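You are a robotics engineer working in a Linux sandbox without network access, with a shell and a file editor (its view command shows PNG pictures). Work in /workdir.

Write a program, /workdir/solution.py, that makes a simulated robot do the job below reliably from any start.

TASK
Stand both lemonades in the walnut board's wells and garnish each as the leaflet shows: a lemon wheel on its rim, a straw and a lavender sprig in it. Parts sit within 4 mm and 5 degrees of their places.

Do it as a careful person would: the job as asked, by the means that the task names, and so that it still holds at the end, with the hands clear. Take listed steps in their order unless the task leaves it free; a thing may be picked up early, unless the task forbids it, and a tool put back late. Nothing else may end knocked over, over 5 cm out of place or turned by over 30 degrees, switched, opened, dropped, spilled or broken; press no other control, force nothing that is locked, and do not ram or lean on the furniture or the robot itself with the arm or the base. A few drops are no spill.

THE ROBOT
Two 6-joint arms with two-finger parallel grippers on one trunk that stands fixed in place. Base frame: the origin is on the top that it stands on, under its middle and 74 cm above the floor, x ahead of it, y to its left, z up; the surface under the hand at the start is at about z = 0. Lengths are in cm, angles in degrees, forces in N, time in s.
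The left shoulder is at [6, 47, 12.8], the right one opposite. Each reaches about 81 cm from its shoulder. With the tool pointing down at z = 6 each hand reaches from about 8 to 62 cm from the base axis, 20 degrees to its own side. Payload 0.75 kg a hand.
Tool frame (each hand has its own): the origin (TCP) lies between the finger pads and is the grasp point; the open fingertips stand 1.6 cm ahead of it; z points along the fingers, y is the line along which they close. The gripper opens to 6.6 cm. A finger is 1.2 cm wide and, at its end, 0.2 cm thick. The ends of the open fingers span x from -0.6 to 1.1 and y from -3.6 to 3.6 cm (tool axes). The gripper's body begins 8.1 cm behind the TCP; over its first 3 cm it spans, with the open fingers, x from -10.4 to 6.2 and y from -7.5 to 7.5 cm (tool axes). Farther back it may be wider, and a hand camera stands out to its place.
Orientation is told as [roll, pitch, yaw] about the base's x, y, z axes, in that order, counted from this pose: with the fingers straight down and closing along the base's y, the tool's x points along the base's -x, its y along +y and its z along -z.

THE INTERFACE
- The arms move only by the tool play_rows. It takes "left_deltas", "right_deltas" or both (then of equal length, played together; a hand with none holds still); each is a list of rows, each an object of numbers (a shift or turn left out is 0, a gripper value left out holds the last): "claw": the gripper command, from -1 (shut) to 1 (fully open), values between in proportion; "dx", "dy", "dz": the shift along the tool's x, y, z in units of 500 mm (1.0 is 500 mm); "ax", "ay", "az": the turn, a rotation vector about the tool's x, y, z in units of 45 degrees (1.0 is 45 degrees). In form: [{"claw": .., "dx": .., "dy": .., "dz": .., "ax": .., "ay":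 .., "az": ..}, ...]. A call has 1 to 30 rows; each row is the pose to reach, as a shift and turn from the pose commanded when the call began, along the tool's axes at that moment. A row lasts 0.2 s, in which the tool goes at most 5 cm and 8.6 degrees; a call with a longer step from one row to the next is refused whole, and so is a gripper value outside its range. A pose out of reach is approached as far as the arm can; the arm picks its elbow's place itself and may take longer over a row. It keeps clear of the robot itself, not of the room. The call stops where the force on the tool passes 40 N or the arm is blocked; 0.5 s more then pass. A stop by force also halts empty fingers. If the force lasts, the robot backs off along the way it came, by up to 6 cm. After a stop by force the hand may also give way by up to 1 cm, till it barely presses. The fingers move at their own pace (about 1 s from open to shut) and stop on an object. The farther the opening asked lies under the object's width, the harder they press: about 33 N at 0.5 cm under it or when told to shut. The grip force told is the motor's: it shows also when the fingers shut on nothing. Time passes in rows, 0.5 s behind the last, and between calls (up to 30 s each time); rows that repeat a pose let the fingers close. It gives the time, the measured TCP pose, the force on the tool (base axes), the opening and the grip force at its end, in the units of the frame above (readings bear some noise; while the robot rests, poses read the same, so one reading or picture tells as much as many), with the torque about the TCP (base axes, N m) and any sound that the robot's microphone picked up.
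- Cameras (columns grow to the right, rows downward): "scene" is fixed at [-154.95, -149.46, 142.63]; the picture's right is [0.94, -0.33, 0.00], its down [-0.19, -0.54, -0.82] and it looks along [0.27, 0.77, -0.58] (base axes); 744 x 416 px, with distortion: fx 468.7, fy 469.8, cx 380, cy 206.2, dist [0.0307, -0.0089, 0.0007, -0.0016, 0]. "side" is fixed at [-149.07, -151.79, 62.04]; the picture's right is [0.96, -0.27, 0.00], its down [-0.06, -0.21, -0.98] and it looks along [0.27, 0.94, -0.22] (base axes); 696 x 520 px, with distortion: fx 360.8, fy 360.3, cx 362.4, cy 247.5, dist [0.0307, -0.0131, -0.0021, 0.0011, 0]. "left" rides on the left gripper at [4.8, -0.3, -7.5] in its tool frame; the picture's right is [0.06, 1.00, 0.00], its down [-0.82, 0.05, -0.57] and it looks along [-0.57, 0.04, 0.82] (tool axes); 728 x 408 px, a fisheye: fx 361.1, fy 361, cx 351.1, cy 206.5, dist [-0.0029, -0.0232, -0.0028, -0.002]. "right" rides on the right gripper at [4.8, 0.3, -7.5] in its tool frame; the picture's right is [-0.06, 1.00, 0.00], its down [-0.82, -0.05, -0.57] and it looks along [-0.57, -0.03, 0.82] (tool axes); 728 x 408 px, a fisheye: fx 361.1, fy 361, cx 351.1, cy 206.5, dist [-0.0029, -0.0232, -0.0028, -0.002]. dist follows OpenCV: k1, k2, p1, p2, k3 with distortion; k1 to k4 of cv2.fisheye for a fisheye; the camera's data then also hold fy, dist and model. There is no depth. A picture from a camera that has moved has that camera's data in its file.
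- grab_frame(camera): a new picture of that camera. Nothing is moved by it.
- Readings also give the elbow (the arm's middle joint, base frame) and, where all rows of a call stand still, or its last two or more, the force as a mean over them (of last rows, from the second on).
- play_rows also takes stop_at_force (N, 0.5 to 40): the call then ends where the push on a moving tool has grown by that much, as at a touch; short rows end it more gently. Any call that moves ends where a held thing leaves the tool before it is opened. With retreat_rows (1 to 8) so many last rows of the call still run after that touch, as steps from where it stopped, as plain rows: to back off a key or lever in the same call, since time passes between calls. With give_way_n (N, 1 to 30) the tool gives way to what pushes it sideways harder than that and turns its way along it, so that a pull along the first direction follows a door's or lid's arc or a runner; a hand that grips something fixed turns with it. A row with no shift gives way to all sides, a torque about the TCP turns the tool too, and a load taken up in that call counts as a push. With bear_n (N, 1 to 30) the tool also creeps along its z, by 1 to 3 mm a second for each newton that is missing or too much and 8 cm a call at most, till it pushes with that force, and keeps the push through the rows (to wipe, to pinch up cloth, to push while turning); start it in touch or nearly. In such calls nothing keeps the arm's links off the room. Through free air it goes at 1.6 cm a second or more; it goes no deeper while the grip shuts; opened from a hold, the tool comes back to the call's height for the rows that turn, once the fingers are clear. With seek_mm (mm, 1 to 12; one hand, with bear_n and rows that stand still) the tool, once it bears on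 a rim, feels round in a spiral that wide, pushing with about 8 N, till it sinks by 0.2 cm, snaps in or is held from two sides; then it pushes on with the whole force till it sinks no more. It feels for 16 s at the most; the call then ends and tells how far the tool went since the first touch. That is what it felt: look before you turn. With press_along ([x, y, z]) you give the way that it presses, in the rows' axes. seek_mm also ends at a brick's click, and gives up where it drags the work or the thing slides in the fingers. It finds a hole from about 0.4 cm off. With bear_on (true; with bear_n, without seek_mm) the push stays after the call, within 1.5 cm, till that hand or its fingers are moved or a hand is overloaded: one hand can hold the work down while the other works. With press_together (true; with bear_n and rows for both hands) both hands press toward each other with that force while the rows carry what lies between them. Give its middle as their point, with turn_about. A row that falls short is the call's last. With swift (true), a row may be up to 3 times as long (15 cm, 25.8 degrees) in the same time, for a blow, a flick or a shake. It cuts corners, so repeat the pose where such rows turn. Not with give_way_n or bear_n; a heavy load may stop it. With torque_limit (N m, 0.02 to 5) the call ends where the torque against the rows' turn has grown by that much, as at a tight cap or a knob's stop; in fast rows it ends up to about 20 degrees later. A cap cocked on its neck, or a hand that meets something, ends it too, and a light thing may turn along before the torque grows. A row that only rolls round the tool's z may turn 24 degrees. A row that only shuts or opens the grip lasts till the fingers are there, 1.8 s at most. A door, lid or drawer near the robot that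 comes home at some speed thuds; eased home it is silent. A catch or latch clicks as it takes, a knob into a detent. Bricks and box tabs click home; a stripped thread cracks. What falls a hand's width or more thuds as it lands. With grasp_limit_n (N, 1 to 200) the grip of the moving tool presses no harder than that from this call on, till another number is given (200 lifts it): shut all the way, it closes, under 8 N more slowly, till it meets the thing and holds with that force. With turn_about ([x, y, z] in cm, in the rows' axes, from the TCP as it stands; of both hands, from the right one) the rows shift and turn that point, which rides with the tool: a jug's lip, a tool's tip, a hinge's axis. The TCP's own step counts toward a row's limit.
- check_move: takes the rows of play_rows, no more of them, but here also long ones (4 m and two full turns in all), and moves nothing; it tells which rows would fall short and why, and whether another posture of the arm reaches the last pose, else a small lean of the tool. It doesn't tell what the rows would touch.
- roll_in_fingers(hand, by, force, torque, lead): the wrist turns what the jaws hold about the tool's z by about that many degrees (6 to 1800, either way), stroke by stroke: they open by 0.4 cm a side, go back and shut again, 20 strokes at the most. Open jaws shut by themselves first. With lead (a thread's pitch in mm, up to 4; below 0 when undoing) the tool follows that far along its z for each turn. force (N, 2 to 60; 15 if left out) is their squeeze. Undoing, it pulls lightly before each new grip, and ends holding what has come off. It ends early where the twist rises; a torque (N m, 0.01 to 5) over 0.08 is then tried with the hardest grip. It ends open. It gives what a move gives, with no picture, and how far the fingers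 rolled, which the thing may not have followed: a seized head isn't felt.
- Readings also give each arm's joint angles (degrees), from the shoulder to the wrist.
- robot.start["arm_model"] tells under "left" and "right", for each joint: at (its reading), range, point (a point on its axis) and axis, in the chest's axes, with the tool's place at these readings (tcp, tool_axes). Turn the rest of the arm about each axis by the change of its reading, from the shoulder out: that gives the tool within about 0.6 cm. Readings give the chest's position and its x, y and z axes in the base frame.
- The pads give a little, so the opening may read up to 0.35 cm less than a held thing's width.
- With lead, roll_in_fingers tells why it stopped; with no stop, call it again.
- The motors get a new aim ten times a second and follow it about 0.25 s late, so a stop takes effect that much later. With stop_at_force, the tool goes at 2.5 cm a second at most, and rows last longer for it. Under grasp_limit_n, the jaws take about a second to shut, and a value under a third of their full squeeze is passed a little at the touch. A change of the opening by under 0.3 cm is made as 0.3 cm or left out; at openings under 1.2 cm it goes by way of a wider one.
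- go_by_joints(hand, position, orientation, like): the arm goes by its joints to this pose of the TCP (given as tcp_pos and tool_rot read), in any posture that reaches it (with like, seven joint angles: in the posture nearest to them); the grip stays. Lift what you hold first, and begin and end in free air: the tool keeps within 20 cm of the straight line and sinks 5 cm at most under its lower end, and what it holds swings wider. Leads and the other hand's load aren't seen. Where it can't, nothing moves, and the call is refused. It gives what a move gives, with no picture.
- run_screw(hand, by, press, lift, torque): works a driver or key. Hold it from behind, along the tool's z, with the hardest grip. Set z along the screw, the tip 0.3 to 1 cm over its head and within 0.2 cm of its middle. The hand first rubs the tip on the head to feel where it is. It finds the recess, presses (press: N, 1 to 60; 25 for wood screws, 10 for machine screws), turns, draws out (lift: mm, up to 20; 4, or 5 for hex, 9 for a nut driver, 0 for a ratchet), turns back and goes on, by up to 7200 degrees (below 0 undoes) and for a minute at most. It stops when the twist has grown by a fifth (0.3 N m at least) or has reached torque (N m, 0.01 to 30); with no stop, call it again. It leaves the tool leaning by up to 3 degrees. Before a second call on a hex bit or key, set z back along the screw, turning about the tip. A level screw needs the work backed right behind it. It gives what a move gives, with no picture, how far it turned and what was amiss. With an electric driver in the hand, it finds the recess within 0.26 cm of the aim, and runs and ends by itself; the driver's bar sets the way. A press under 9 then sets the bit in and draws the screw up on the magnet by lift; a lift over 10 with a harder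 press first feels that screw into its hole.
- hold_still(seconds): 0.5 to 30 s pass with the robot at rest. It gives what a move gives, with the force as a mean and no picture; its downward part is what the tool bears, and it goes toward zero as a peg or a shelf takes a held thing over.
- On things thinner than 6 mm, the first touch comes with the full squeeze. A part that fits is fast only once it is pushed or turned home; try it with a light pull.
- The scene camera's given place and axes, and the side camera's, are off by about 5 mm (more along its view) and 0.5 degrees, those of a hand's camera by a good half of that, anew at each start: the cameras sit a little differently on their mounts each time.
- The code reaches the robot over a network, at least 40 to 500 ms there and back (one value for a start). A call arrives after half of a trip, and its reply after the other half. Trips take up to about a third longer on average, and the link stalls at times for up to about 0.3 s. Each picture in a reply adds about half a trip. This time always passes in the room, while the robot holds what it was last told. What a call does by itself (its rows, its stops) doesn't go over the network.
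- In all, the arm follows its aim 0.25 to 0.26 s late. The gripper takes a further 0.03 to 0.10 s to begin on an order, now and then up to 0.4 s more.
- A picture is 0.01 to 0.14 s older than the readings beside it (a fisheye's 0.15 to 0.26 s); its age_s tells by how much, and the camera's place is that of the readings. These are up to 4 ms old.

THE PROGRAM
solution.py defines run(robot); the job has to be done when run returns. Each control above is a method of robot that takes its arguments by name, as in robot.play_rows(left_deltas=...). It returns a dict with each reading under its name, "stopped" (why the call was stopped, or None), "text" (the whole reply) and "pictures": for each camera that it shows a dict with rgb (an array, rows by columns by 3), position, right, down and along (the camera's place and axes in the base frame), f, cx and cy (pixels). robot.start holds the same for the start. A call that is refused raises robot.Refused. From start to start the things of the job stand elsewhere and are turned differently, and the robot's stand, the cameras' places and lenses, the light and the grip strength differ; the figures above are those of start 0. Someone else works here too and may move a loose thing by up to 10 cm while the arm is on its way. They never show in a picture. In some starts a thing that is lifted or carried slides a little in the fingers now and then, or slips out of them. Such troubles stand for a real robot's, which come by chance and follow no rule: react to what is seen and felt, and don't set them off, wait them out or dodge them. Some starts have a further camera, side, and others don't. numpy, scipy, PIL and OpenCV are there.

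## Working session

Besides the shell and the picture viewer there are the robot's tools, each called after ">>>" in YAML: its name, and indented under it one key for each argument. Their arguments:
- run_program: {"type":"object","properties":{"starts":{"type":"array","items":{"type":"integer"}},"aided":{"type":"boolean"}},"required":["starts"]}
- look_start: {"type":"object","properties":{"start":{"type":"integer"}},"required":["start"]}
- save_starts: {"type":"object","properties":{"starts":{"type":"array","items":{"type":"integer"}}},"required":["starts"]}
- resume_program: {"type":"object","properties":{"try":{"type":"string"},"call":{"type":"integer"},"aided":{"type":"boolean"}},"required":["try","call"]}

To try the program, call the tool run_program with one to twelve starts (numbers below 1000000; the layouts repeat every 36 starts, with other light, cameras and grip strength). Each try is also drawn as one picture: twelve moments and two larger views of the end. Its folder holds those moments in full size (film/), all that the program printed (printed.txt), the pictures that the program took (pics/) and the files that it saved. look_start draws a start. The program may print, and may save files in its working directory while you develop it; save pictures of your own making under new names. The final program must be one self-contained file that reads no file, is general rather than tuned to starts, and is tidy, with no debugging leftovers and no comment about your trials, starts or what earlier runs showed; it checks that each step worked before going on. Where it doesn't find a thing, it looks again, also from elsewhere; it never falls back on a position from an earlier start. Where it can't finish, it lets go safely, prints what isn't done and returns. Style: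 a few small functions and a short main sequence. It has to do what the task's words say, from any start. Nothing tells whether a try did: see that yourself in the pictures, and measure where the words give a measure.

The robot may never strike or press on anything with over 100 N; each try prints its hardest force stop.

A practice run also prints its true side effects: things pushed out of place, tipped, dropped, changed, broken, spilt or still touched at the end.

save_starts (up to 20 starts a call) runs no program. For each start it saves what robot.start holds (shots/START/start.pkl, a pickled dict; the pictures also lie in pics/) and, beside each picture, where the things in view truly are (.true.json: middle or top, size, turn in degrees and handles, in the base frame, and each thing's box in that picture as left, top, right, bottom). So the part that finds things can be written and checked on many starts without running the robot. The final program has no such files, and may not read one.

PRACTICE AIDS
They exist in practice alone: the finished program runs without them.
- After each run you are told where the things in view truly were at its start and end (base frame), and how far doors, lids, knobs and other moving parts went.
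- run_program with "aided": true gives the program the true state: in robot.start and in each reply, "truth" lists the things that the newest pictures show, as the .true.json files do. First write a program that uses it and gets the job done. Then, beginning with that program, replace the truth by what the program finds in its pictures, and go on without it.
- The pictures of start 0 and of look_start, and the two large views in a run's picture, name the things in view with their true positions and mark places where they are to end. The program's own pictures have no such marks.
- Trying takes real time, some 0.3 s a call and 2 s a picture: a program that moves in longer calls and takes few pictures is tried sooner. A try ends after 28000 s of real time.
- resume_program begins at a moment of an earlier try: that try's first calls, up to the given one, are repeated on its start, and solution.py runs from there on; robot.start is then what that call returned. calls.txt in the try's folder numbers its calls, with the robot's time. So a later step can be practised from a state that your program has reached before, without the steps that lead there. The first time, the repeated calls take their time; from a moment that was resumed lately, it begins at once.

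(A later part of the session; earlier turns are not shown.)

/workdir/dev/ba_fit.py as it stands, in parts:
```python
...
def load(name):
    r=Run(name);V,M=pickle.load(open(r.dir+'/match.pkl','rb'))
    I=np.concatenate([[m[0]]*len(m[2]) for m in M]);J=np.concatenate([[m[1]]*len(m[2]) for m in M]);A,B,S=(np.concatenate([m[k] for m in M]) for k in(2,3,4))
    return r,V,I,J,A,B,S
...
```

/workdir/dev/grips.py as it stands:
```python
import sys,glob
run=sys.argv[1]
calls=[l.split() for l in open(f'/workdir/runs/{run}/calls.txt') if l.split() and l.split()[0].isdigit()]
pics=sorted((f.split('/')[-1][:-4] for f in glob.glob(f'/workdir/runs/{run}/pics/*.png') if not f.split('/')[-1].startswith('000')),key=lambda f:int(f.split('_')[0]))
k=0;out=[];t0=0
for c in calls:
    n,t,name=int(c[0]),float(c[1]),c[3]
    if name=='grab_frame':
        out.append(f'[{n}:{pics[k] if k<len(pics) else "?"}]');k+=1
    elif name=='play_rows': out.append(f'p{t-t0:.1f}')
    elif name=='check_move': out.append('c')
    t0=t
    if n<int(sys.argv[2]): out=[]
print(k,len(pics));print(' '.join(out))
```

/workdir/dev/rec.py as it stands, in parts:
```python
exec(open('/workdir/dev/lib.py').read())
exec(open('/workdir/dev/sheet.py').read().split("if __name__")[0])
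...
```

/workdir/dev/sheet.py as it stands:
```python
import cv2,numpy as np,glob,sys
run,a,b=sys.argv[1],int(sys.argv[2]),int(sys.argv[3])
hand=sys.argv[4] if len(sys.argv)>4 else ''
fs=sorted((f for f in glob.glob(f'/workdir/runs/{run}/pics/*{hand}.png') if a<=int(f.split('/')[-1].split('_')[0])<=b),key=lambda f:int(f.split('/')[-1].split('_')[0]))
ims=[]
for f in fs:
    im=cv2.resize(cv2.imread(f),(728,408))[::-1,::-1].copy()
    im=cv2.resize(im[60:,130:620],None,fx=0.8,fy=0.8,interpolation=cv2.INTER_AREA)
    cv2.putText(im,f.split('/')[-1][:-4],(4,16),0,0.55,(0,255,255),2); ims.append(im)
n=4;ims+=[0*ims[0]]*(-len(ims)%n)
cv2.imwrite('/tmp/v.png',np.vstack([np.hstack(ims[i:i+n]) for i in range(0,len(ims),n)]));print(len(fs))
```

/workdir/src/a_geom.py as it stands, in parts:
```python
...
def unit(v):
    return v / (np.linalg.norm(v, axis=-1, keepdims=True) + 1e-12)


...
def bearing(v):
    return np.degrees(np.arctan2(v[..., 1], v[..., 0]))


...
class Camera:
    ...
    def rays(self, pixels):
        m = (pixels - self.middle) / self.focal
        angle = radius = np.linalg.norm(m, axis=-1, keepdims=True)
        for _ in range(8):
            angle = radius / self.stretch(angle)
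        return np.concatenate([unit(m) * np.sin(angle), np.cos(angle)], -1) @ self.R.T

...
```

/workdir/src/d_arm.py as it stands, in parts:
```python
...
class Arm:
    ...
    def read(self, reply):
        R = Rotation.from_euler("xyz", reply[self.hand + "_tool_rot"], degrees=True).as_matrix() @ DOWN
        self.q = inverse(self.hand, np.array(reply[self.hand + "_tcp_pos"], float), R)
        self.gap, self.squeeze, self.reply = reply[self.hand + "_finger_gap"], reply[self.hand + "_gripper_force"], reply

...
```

View /tmp/v.png

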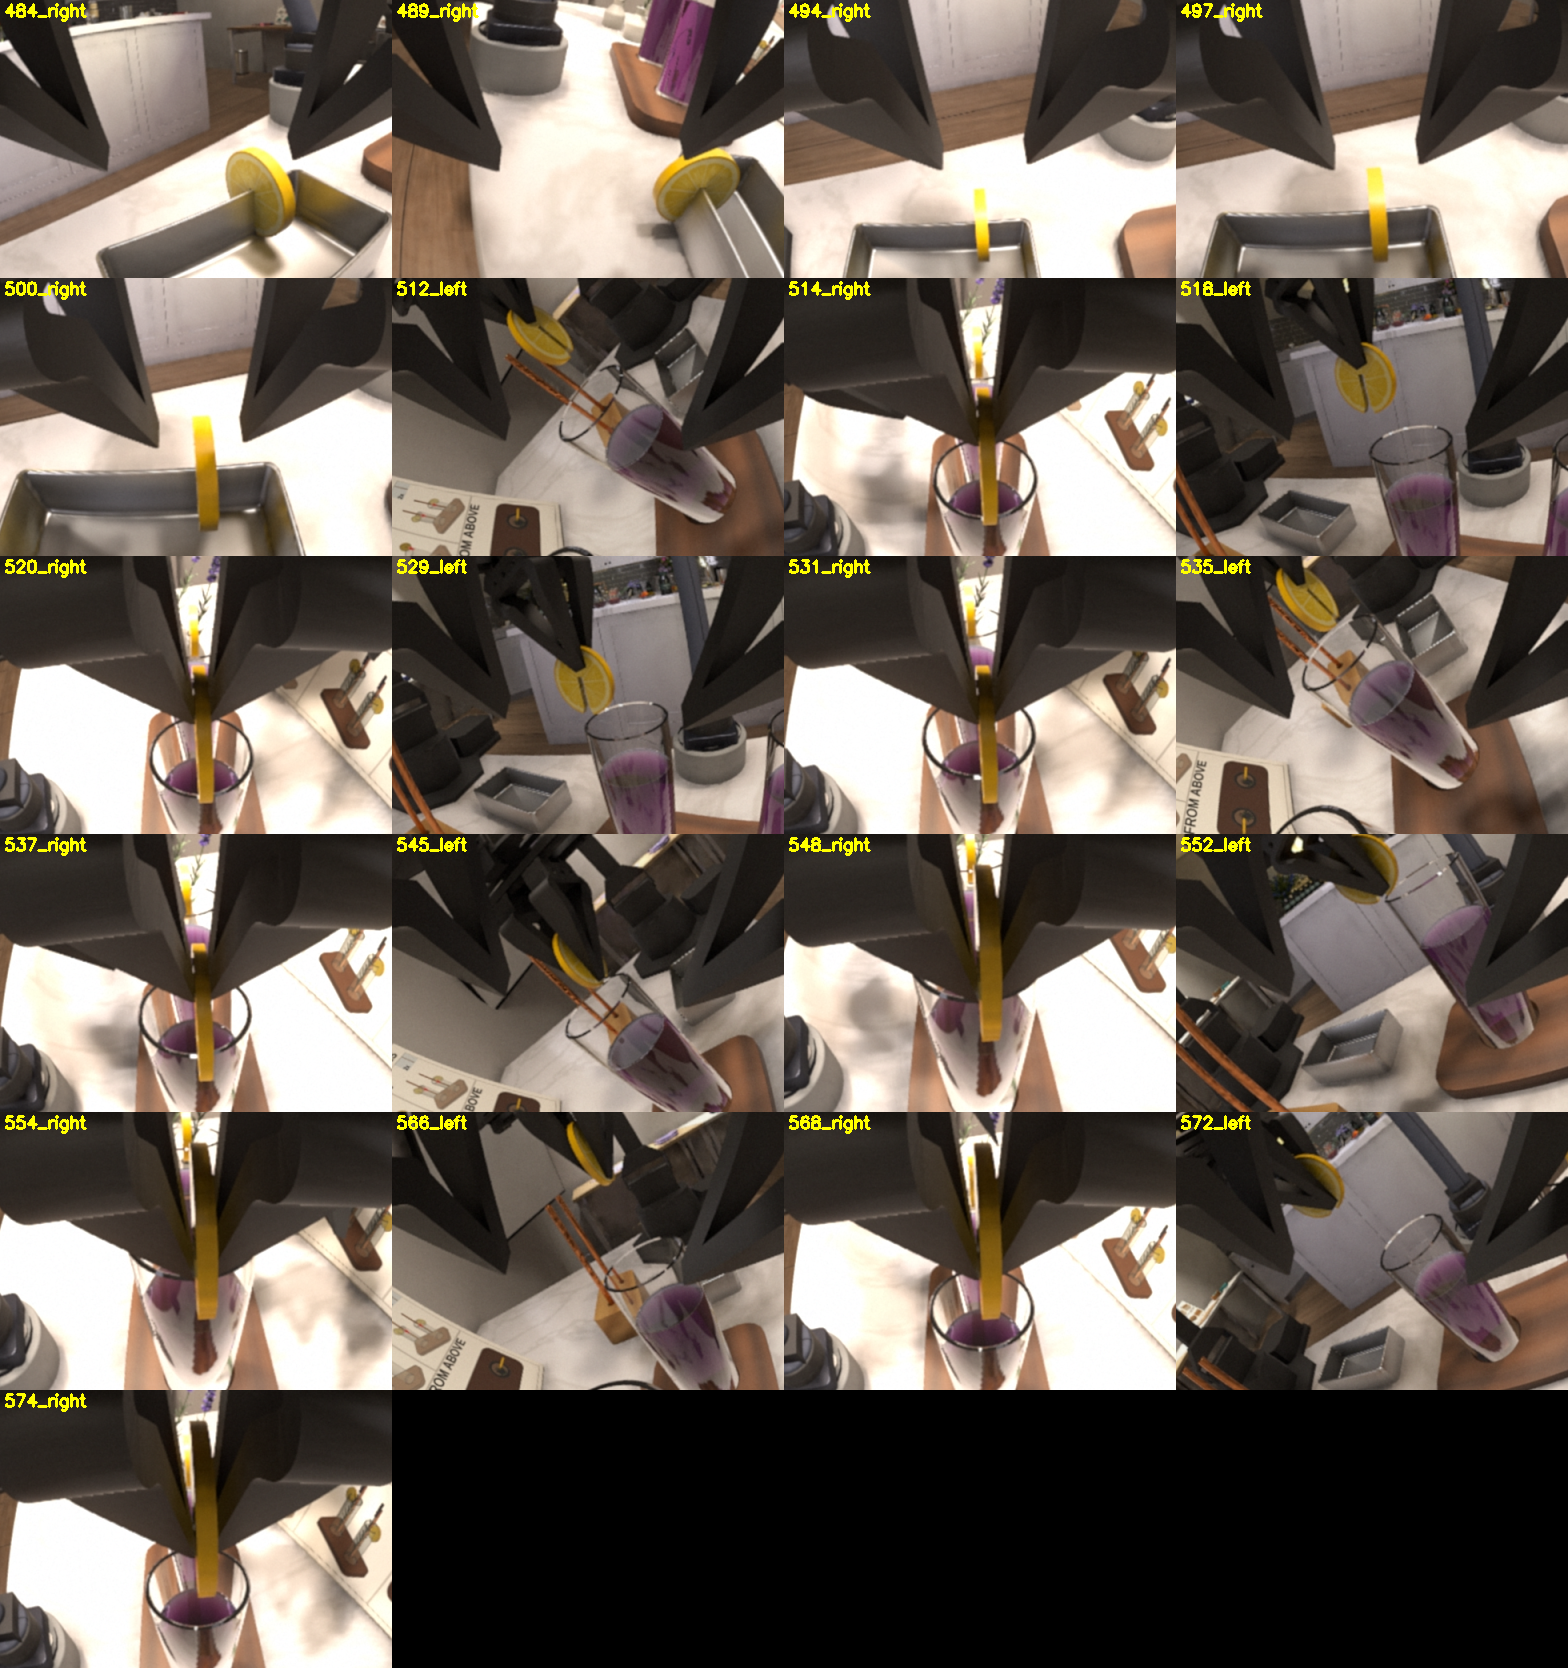

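```bash
cd /workdir && cat > dev/zoomw.py <<'E'
"""zoomw.py RUN pic... : upright (gravity aligned) pinhole crops about the lemon wheel"""
exec(open('/workdir/dev/lib.py').read())
run=sys.argv[1];ims=[]
for n in sys.argv[2:]:
    f=glob.glob(f'/workdir/runs/{run}/pics/{n}_*.png')[0];d=json.load(open(f[:-3]+'json'));im=cv2.imread(f)
    hsv=cv2.cvtColor(im,cv2.COLOR_BGR2HSV);m=((hsv[...,0]>18)&(hsv[...,0]<33)&(hsv[...,1]>150)&(hsv[...,2]>70)).astype(np.uint8)
    k,lab,st,c=cv2.connectedComponentsWithStats(cv2.morphologyEx(m,cv2.MORPH_CLOSE,np.ones((7,7))));i=1+np.argmax(st[1:,4])
    K=np.array([[d['f'],0,d['cx']],[0,d.get('fy',d['f']),d['cy']],[0,0,1.]]);D=np.array(d['dist'],float)
    R=np.array([d['right'],d['down'],d['along']]).T
    u=cv2.fisheye.undistortPoints(c[i].reshape(1,1,2),K,D).ravel();a=R@unit(np.r_[u,1]);r=unit(np.cross(a,Z));dn=np.cross(a,r)
    g=np.stack(np.meshgrid(np.linspace(-.3,.3,400),np.linspace(-.22,.53,500)),-1);rays=(a+g[...,:1]*r+g[...,1:]*dn)@R
    px=cv2.fisheye.distortPoints((rays[...,:2]/rays[...,2:]).reshape(-1,1,2),K,D).reshape(500,400,2).astype(np.float32)
    o=cv2.remap(im,px[...,0],px[...,1],cv2.INTER_CUBIC);o=np.uint8(255*(o/255.)**.75);cv2.putText(o,n+' az%.0f el%.0f'%(bearing(a),np.degrees(np.arcsin(a[2]))),(4,16),0,0.55,(0,255,255),2);ims.append(o)
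n=4;ims+=[0*ims[0]]*(-len(ims)%n)
cv2.imwrite('/tmp/v.png',np.vstack([np.hstack(ims[i:i+n]) for i in range(0,len(ims),n)]))
E
cat dev/lib.py; python3 dev/zoomw.py 085_start58 484 489 512 518 529 535 545 552
```

```text
import glob,pickle,sys,time,os,json
for f in sorted(glob.glob('/workdir/src/[a-z]_*.py')): exec(compile(open(f).read(),f,'exec'))
np.set_printoptions(precision=2,suppress=True,linewidth=200)
class Fake:
    def __init__(s,start): s.start=start
KEY={'walnut': 'board', 'slim': 'glass', 'slit': 'wheel', 'copper': 'straw', 'cut': 'sprig', 'white': 'vase', 'bamboo': 'holder', 'steel': 'dish'}
```

View /tmp/v.png

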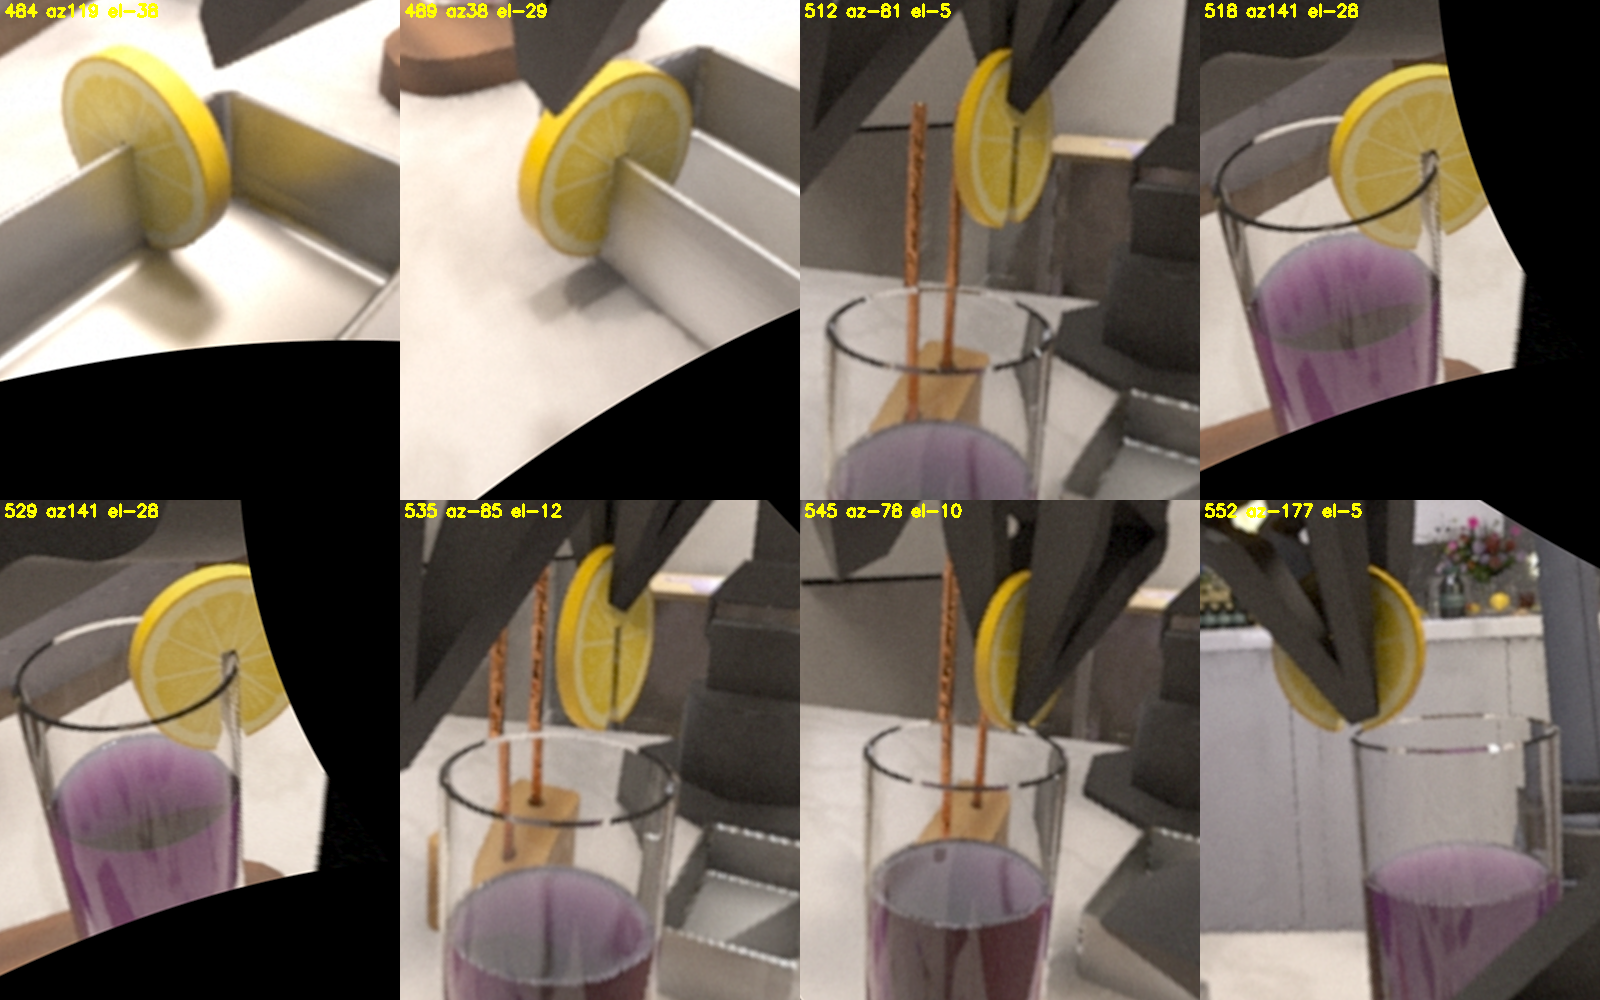

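```bash
cd /workdir && grep -c "wheel" runs/048*/printed.txt; grep -h "lemon wheel" runs/04[3-7]*/out.txt | grep '\*\*' | cut -c16- | sort | uniq -c; python3 dev/grips.py 085_start63 100 | cut -c1-2600; echo; python3 dev/grips.py 085_start61 330 | cut -c1-2800;  echo; python3 dev/grips.py 085_start69 330 | cut -c1-2800
```

```text
runs/048_start36/printed.txt:0
runs/048_start39/printed.txt:1
runs/048_start40/printed.txt:0
runs/048_start42/printed.txt:0
runs/048_start45/printed.txt:0
runs/048_start46/printed.txt:0
runs/048_start48/printed.txt:1
runs/048_start49/printed.txt:0
runs/048_start50/printed.txt:0
runs/048_start52/printed.txt:0
runs/048_start53/printed.txt:0
runs/048_start54/printed.txt:0
      2  ** Not done: the left lemon wheel is not seen in its place.
      2  ** Not done: the right lemon wheel is not seen in its place.
      1  ** the lemon wheel did not go into its place
159 159
[100:128_left] c p2.5 [104:132_left] c p6.6 c p2.6 [110:139_right] c p4.2 [114:143_right] c p3.1 [118:148_right] c p6.1 p1.9 c p3.3 [125:156_left] c p4.9 [129:160_left] p2.0 c p6.0 [134:166_left] p2.6 [137:169_left] p2.2 [140:172_left] p2.1 p2.7 p2.9 c p3.3 p1.9 p2.9 p1.8 c p5.0 [152:186_left] c p4.7 [156:190_left] p1.9 c p6.1 p5.9 [162:197_left] p2.6 [165:200_left] p2.2 [168:203_left] p2.0 p1.5 p2.7 p3.0 c p4.9 p5.0 p1.5 p1.5 p1.5 p1.5 c p3.1 [183:220_right] [185:222_left] c p4.9 p4.7 [190:227_right] [192:229_left] p2.2 p2.2 p1.6 p1.6 p1.7 p1.6 c p1.9 [202:240_right] [204:242_left] c p5.0 [208:246_right] [210:249_left] p2.2 p1.5 p1.5 p1.7 p1.6 p1.8 c p1.4 [220:259_right] [222:261_left] c p4.9 [226:266_right] [228:268_left] p5.1 p3.4 p1.7 c p1.7 [235:275_right] c p5.5 [239:279_right] c p6.1 [243:284_right] [245:286_left] c p3.3 [249:290_right] c p4.9 p5.0 [254:296_right] c p6.4 [258:300_right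] [260:302_left] c p4.8 p4.8 [265:307_right] c p5.9 [269:312_right] c p3.8 [273:316_right] [275:318_left] c p2.6 [279:322_right] c p6.3 [283:327_right] c p3.9 [287:331_right] [289:333_left] c p5.1 [293:337_right] c p5.5 [297:341_right] c p3.2 [301:346_right] c p6.5 c p4.7 p1.9 c p3.7 [310:355_left] c p4.3 p4.2 [315:361_left] p2.0 c p6.5 [320:366_left] p2.1 p1.5 c p2.1 c p4.8 p4.5 [329:375_left] c p2.3 [333:380_left] c p3.1 [337:384_left] c p4.2 [341:388_left] c p3.7 [345:392_right] c p5.0 [349:396_right] c p2.5 [353:400_right] [355:403_left] c p4.1 p4.1 [360:408_left] c p5.1 [364:412_left] c p4.8 [368:416_left] [370:418_right] c p2.1 [374:422_right] c p6.4 [378:427_right] c p2.9 [382:431_right] [384:433_left] c p4.7 [388:437_right] c p6.6 [392:441_right] c p6.6 [396:445_right] [398:447_left] c p4.3 p2.2 c p6.5 [405:455_right] c p4.9 [409:459_right] p2.4 c p2.5 [414:464_right] p2.5 [417:467_right] p2.1 [420:470_right] p2.1 p1.7 p1.5 p3.9 p3.0 c p4.9 p1.5 p1.4 c p4.1 [433:484_left] [435:486_right] c p5.0 p4.6 [440:491_left] [442:493_right] p2.0 p1.7 p1.5 p1.5 c p2.1 [450:502_left] [452:504_right] c p5.3 [456:508_left] [458:510_right] p1.9 p1.5 p2.5 p2.2 c p1.5 [466:518_left] [468:520_right] c p5.7 [472:524_left] [474:526_right] p5.2 p3.5 p2.1 c p3.7 [481:534_right] c p5.7 [485:538_right] c p5.3 [489:542_right] [491:544_left] c p4.8 p4.6 p1.8 c p3.1 [499:552_right] c p4.9 [503:557_right] p4.2 c p3.3 [508:562_right] p2.6 [511:565_right] p2.1 [514:568_right] p2.2 p1.5 p1.5 p1.5 p3.1 p3.6 c p6.3 p2.2 c p4.3 [527:581_left] [529:583_right] c p5.1 [533:588_left] [535:590_right] c p4.2 p4.1 [540:595_left] [542:597_right] c p6.3 [546:601_left] [548:603_right] c p5.3 p5.2 [553:6

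279 279
p2.6 [332:379_right] p2.2 [335:382_right] p2.3 p3.9 p2.9 c p6.5 p1.6 p1.5 c p4.2 [346:394_left] [348:396_right] c p4.1 [352:400_left] [354:402_right] p2.0 p1.6 p1.5 p1.5 p1.5 p1.6 p1.7 p1.6 p1.5 p1.5 c p1.6 [368:417_left] [370:419_right] c p6.2 [374:423_left] [376:425_right] p2.1 p1.5 p1.5 p1.6 p1.5 p1.6 p2.5 p1.7 p1.5 p1.8 c p6.4 [390:440_left] [392:442_right] c p4.3 p4.4 [397:447_left] [399:449_right] p3.5 c p3.3 c p1.6 p1.5 c p4.1 [409:460_left] [411:462_right] c p5.9 [415:466_left] [417:468_right] p2.0 p1.6 p1.5 p1.7 p1.6 p1.5 p1.7 p1.5 p1.5 c p1.9 [430:481_left] [432:483_right] c p4.6 p4.3 [437:489_left] [439:491_right] p2.0 p1.5 p1.6 p1.5 p1.5 p1.5 p2.6 p1.5 p1.6 p2.4 c p1.5 [453:505_left] [455:507_right] c p4.6 [459:511_left] [461:513_right] p5.4 p3.3 p2.2 c p4.4 [468:521_left] c p4.7 [472:525_left] c p5.3 p5.2 [477:530_left] [479:532_right] c p6.2 p1.9 c p7.0 [486:540_right] c p6.3 [490:544_right] p4.2 c p5.5 [495:549_right] p2.6 p1.5 p1.6 [500:554_right] p2.3 [503:557_right] p2.1 p1.5 p1.5 p4.0 p3.0 c p5.5 p1.6 p1.5 p1.5 c p4.0 [517:572_left] [519:574_right] c p5.3 [523:578_left] [525:580_right] p2.0 p1.7 p1.5 p1.6 p1.5 c p6.1 [534:589_left] [536:592_right] c p5.5 [540:596_left] [542:598_right] p2.1 p1.5 p1.5 p1.7 p2.5 p1.5 p2.2 c p2.4 [553:609_left] [555:611_right] c p6.0 [559:615_left] [561:617_right] p5.4 p3.3 p2.2 c p3.4 [568:625_right] c p6.3 [572:629_right] c p4.5 [576:633_right] [578:635_left] c p5.8 p1.9 c p3.9 [585:642_right] c p4.9 [589:646_right] p4.3 c p3.5 [594:651_right] p2.7 p1.5 [598:656_right] p2.3 [601:659_right] p2.1 p1.5 p1.5 p3.0 p3.5 c p5.0 p1.9 c p4.1 [613:671_left] [615:673_right] c p6.8 [619:677_left] [621:679_right] c p2.3 [625:683_left] [627:685_right] c p6.5 [631:690_left] [633:692_right] c p6.7 [637:696_left] [639:698_right]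 c p4.8 [643:702_left] [645:704_right] c p3.5 p3.9 p2.6 p1.5 p1.5 p6.2 p1.5 p3.3 p3.4 p3.4 [658:717_right] p5.3 p3.3 p2.2 c p2.7 [665:725_left] c p5.9 [669:729_left] c p6.7 [673:733_left] [675:735_right] c p6.7 [679:739_left] c p4.9 [683:743_left] c p4.2 [687:747_left] c p4.1 c p3.5 p1.9 c p4.3 [696:757_left] c p5.6 [700:761_left] p2.5 c p5.3 p5.3 [706:767_left] p2.8 [709:770_left] p2.2 [712:773_left] p2.3 p1.5 p1.5 p3.2 p6.5 c p6.2 p2.1 c p4.6 [724:786_right] [726:788_left] c p5.4 p5.1 [731:793_right] [733:795_left] c p3.9 [737:799_right] [739:801_left] c p4.6 p4.3 [744:806_right] [746:808_left] c p6.5 [750:812_right] [752:814_left] c p4.8 p4.5 [757:819_right] [759:821_left] c p4.5 p3.9 p2.6 p1.5 p1.5 p6.2 p3.3 p3.3 [770:833_left] p5.3 p3.3 p2.3 c p4.1 [777:840_right] c p5.1 [781:844_right] c p3.4 [785:848_right] [787:850_left] c p3.3 p1.8 c p6.3 [794:857_right] c p4.9 [798:861_right] p2.6 c p3.1 [803:867_right] p2.7 p1.5 [807:871_right] p2.2 p1.6 p1.5 [812:876_right] p2.1 p1.5 p1.5 p1.5 p3.2

245 245
p1.4 p1.4 [333:377_right] p2.0 p1.4 p1.4 p1.4 p3.8 p2.7 c p6.0 p1.5 p1.4 p1.4 c p2.8 [348:393_left] [350:395_right] c p4.7 [354:399_left] [356:401_right] p1.8 p1.3 p1.5 p1.3 p1.4 p1.4 p1.6 p1.4 p1.3 p1.4 p1.4 p1.4 c p2.6 [372:418_left] [374:420_right] c p4.6 p4.7 [379:425_left] [381:427_right] p1.7 p1.4 p1.4 p1.5 p1.4 p1.3 p2.4 p1.4 p1.4 p1.8 c p1.4 [395:442_left] [397:444_right] c p4.6 p4.4 [402:449_left] [404:451_right] p3.0 c p4.2 c p1.4 p1.4 p1.4 p1.4 p1.4 c p4.0 [417:465_left] [419:467_right] c p4.9 [423:471_left] [425:473_right] p1.9 p1.4 p1.3 p1.4 p1.4 p1.4 p1.6 p1.4 p1.4 p1.3 p1.4 p1.4 c p1.4 [441:489_left] [443:492_right] c p6.5 [447:496_left] [449:498_right] p1.8 p1.4 p1.3 p1.4 p1.5 p1.3 p2.4 p1.4 p2.0 c p1.4 [462:511_left] [464:513_right] c p6.6 [468:517_left] [470:520_right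] p4.6 p3.2 p2.1 c p2.3 [477:527_right] c p5.4 [481:531_right] c p5.0 p4.8 [486:536_right] [488:538_left] c p3.7 p1.7 c p3.8 [495:546_right] c p5.8 [499:550_right] p4.1 c p3.8 [504:555_right] p2.4 [507:558_right] p2.1 [510:561_right] p1.8 p3.9 p2.8 c p4.8 p1.3 p1.5 c p4.2 [521:573_left] [523:575_right] c p5.8 [527:579_left] [529:581_right] p2.0 p1.3 p1.5 p1.5 p1.4 p1.5 c p3.4 [539:591_left] [541:593_right] c p6.8 [545:597_left] [547:600_right] p1.8 p1.4 p1.5 p1.4 p1.3 p1.4 p2.4 p2.0 c p1.4 [559:612_left] [561:614_right] c p4.8 p4.8 [566:619_left] [568:621_right] p4.8 p3.4 p2.0 c p2.2 [575:628_right] c p4.6 [579:633_right] c p4.6 p4.4 [584:638_right] [586:640_left] c p4.5 p4.4 p1.8 c p4.9 [594:648_right] c p4.2 p4.0 [599:653_right] p3.8 c p2.1 [604:658_right] p2.4 p1.4 [608:663_right] p2.0 [611:666_right] p1.8 p1.4 p1.4 p1.4 p2.7 p3.4 c p4.6 p4.6 p2.0 p1.5 p1.3 p1.4 p1.4 p1.4 c p4.1 [630:685_left] [632:687_right] c p5.8 [636:692_left] [638:694_right] c p5.4 [642:698_left] [644:700_right] c p2.0 [648:704_left] [650:706_right] c p4.1 [654:710_left] [656:712_right] c p3.7 [660:716_left] [662:718_right] c p4.0 p4.0 p2.4 p1.3 p1.6 p5.8 p1.5 p3.1 p3.2 p3.2 [675:732_right] p4.9 p3.2 p2.3 c p3.5 [682:739_left] c p4.2 [686:743_left] c p6.2 [690:747_left] [692:749_right] c p2.0 [696:753_left] c p5.9 [700:757_left] c p3.6 [704:761_left] c p4.0 c p5.0 p1.7 c p6.4 [713:771_left] c p5.2 [717:775_left] p2.3 c p4.3 [722:780_left] p2.4 [725:783_left] p2.1 [728:786_left] p1.9 p2.8 p6.4 c p4.5 p1.9 c p3.8 [738:797_right] [740:799_left] c p6.4 [744:803_right] [746:805_left] c p4.6 [750:809_right] [752:811_left] c p5.2 [756:815_right] [758:817_left] c p6.4 [762:821_right] [764:823_left] c p5.7 [768:827_right] [770:829_left] c p3.8 p3.8 p2.4 p1.3 p6.0 p3.2 p3.1 [780:840_left] p5.0 p3.2 p2.1 c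 p3.8 [787:847_right] c p5.1 [791:851_right] c p5.5 [795:855_right] [797:857_left] c p3.1 p1.6 c p6.4 [804:864_right] c p4.3 [808:868_right] p2.2 c p5.2 [813:873_right] p2.4 p1.4 [817:878_right] p2.0 [820
```

```bash
cd /workdir && python3 dev/sheet.py 085_start63 156 200 left; sed -n 138,153p runs/085_start63/calls.txt; ls runs/085_start63/film; for s in 64 38; do python3 dev/grips.py 085_start$s 110 | cut -c1-1500; done
```

```text
9
138 313.3 s play_rows
139 314.8 s hold_still
140 315.2 s grab_frame
141 317.3 s play_rows
142 320.0 s play_rows
143 322.9 s play_rows
144 323.8 s check_move
145 327.1 s play_rows
146 329.0 s play_rows
147 331.9 s play_rows
148 333.7 s play_rows
149 334.7 s check_move
150 339.7 s play_rows
151 341.1 s hold_still
152 341.6 s grab_frame
153 342.2 s check_move
00_0s.png
01_47s.png
02_104s.png
03_147s.png
04_213s.png
05_341s.png
06_474s.png
07_725s.png
08_854s.png
09_1002s.png
10_1245s.png
11_1432s.png
243 243
c p2.9 [113:142_right] c p5.1 p5.0 [118:148_right] c p3.1 p1.7 c p3.1 [125:156_left] c p5.8 [129:160_left] p1.7 c p3.9 p3.9 [135:167_left] p2.4 p1.3 p1.3 p1.3 [141:174_left] p2.0 p1.3 p1.3 p1.4 [147:180_left] p1.9 p1.4 p1.3 p1.3 p2.5 p2.7 c p3.9 p1.3 p1.3 c p3.7 [161:196_right] [163:198_left] c p6.5 [167:203_right] [169:205_left] p1.9 p1.3 p1.4 p1.3 p1.3 p1.3 p2.0 p1.3 c p6.4 [181:218_right] [183:220_left] c p5.1 [187:224_right] [189:226_left] p2.1 p1.3 p1.4 p1.3 p1.3 p1.5 p1.3 p2.0 c p1.3 [201:239_right] [203:241_left] c p6.1 [207:246_right] [209:248_left] p4.9 p3.2 p1.6 c p1.3 [216:255_right] c p4.1 [220:260_right] c p2.9 [224:264_right] [226:266_left] c p3.3 p1.6 c p5.9 [233:273_left] c p4.7 [237:278_left] p1.7 c p3.1 [242:283_left] p2.4 [245:286_left] p2.0 [248:289_left] p1.9 p2.6 p2.7 p1.8 p2.7 c p1.9 c p3.5 [259:301_left] c p2.8 [263:305_left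] c p2.7 [267:309_left] c p4.4 [271:314_left] c p2.1 [275:318_left] p3.3 c p4.5 p4.3 [281:324_left] c p5.3 [285:329_left] p1.7 c p3.4 [290:334_left] p2.3 [293:337_left] p2.0 [296:340_left] p2.0 p1.3 p1.4 p1.3 p2.5 p2.7 c p3.6 p1.3 c p4.7 [309:354_right] [311:356_left] c p3.7 [315:360_right] [317:362_left] p2.1 p1.3 p1.3 p1.3 p2.1 p1.3 p1.4 c p2.1 [328:374_right] [330:376_left] c p5.2 [334:380_right] [336:382_left] p1.9 p1.5 p1.3 p2.1 c p1.3 [344:390_right] [346:392_left] c p3.7 [350:397_right] [352:399_left] p4.5 p3.1 p1.5 c p2.9 [359:406_right] c p3.9 p3.9 [364:411_right] c p5.3 [368:416_right] [370:418_left] c p3.1 p1.9 c p2.9 [37
218 218
c p2.2 [113:141_right] c p3.7 [117:146_right] c p5.3 p1.8 c p3.0 [124:154_left] c p4.0 [128:158_left] p1.8 c p3.3 [133:164_left] p2.5 [136:167_left] p2.0 [139:170_left] p1.9 p2.7 p2.8 c p1.8 p1.8 p2.7 c p2.0 c p6.5 [152:185_left] c p2.2 [156:189_left] c p3.8 [160:193_left] c p5.6 [164:198_left] p3.0 c p4.0 [169:203_left] c p5.3 [173:208_left] p1.8 c p2.8 [178:213_left] p2.4 [181:216_left] p2.0 p1.4 [185:220_left] p2.2 p1.3 p1.4 p1.4 p2.5 p2.8 c p3.8 p1.3 p1.4 p1.4 c p3.1 [200:237_right] [202:239_left] c p4.2 [206:243_right] [208:245_left] p2.3 p1.4 p1.3 p1.4 p1.3 p1.4 p2.0 p1.4 p1.3 c p1.4 [221:259_right] [223:261_left] c p4.0 p4.0 [228:267_right] [230:269_left] p2.1 p1.3 p1.4 p1.6 p1.3 p2.0 c p2.1 [240:279_right] [242:281_left] c p5.7 [246:286_right] [248:288_left] p4.8 p3.2 p1.6 c p1.4 [255:295_right] c p4.6 p4.5 [260:301_right] c p4.8 p4.7 [265:306_right] [267:308_left] c p3.5 p1.7 c p6.4 [274:316_left] c p5.5 [278:320_left] p1.8 c p2.9 [283:325_left] p2.4 p1.4 [287:329_left] p2.1 p1.4 p1.3 [292:335_left] p1.9 p2.6 p2.7 c p4.0 p1.5 p1.3 p1.4 p1.4 p1.3 p1.4 c p2.9 [307:350_right] [309:353_left] c p2.8 [313:357_right] [315:359_left]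 p2.0 p1.4 p1.4 p1.9 c p1.4 [323:367_right] [325:369_left] c p4.4 [329:373_right] [331:375_left] p2.1 p1.6 p1.8 c p2.6 [338:383_right] [340:385_left] c p4.0 p3.9 [345:390_right] [347:392_left] p4.5 p3.1 p1.6 c p1.9 [354:400_right] c p5.5 [358:404_right] c p4.0 [362:408_right] [364:410_left] c p3.4 p1.8 c p5.4 [371:418_right] c p5.3 [375:422_right]
```

View /tmp/v.png

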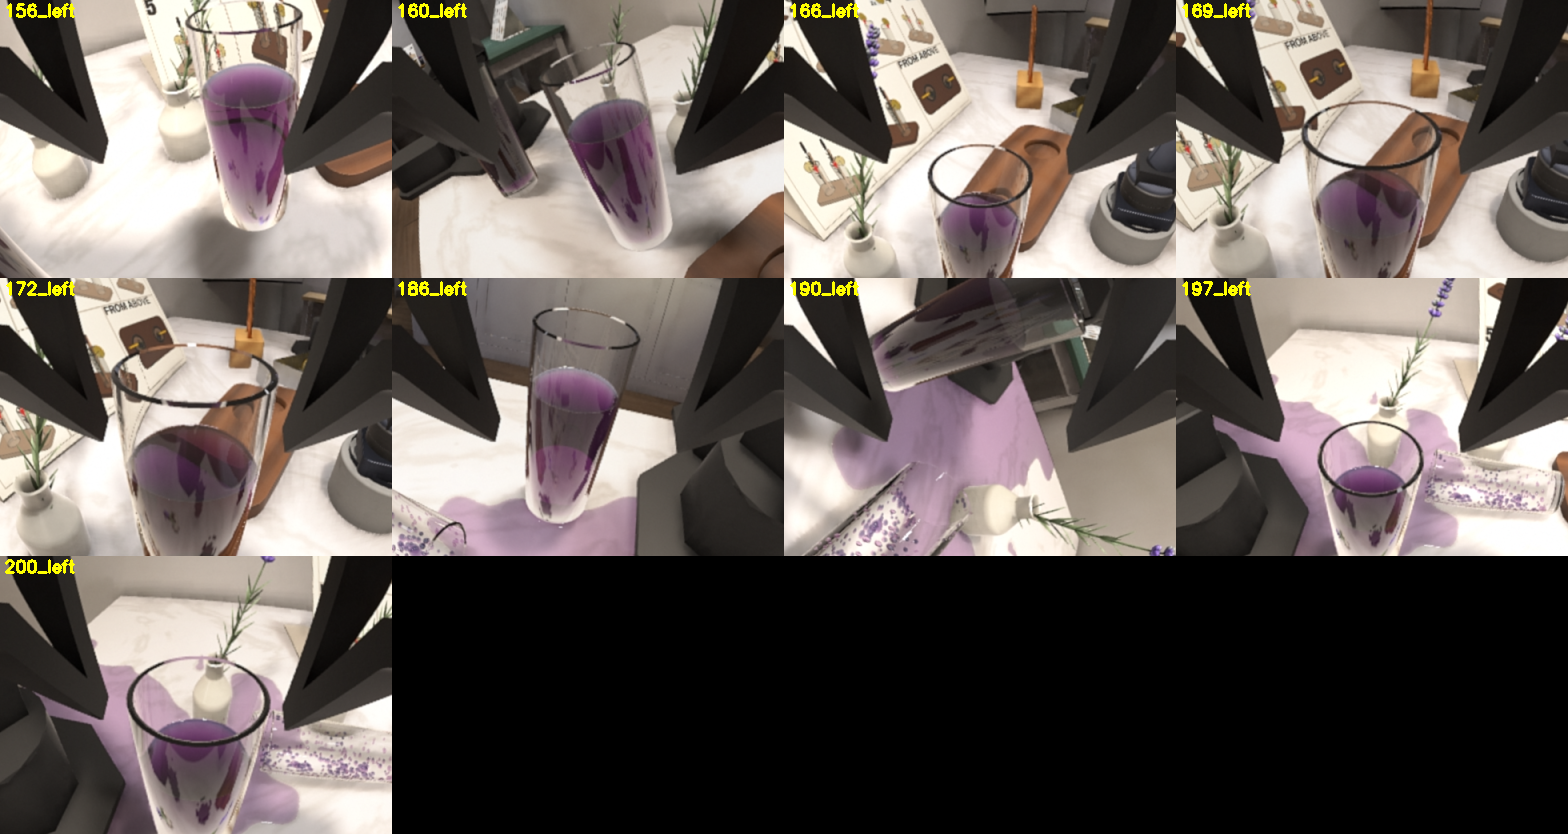

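```bash
cd /workdir && python3 dev/sheet.py 085_start58 690 830
```

```text
32
```

View /tmp/v.png

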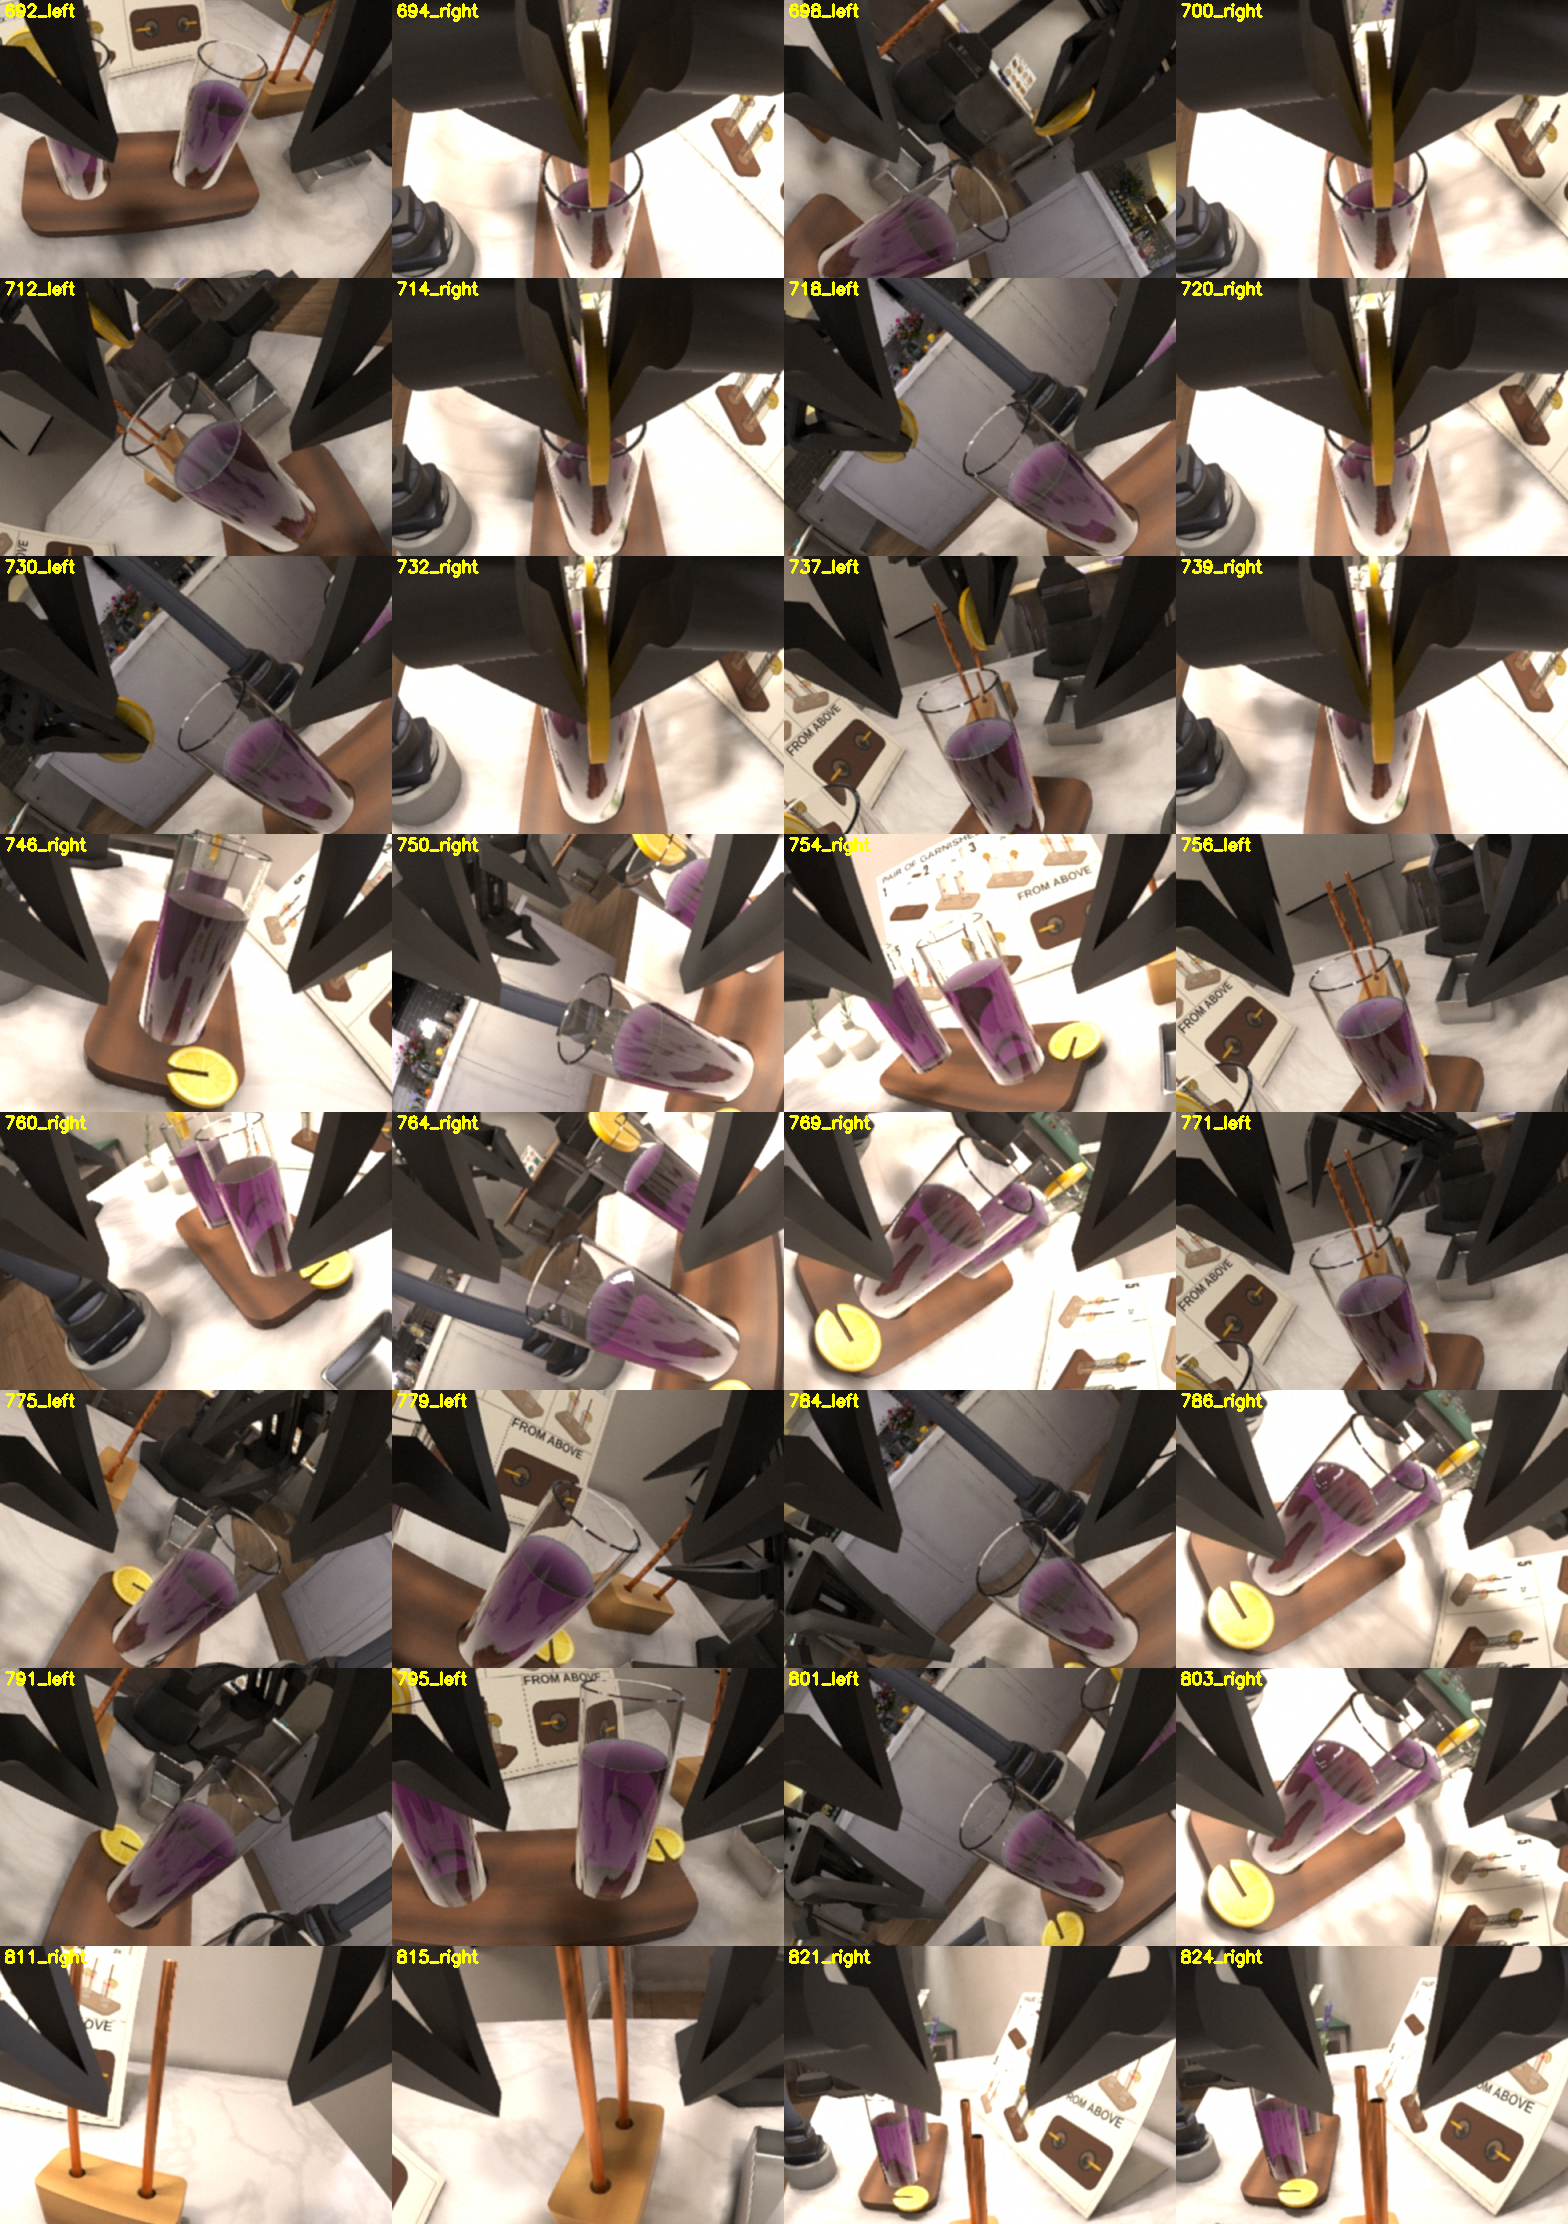

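```bash
cd /workdir && python3 dev/sheet.py 085_start58 884 1030
```

```text
34
```

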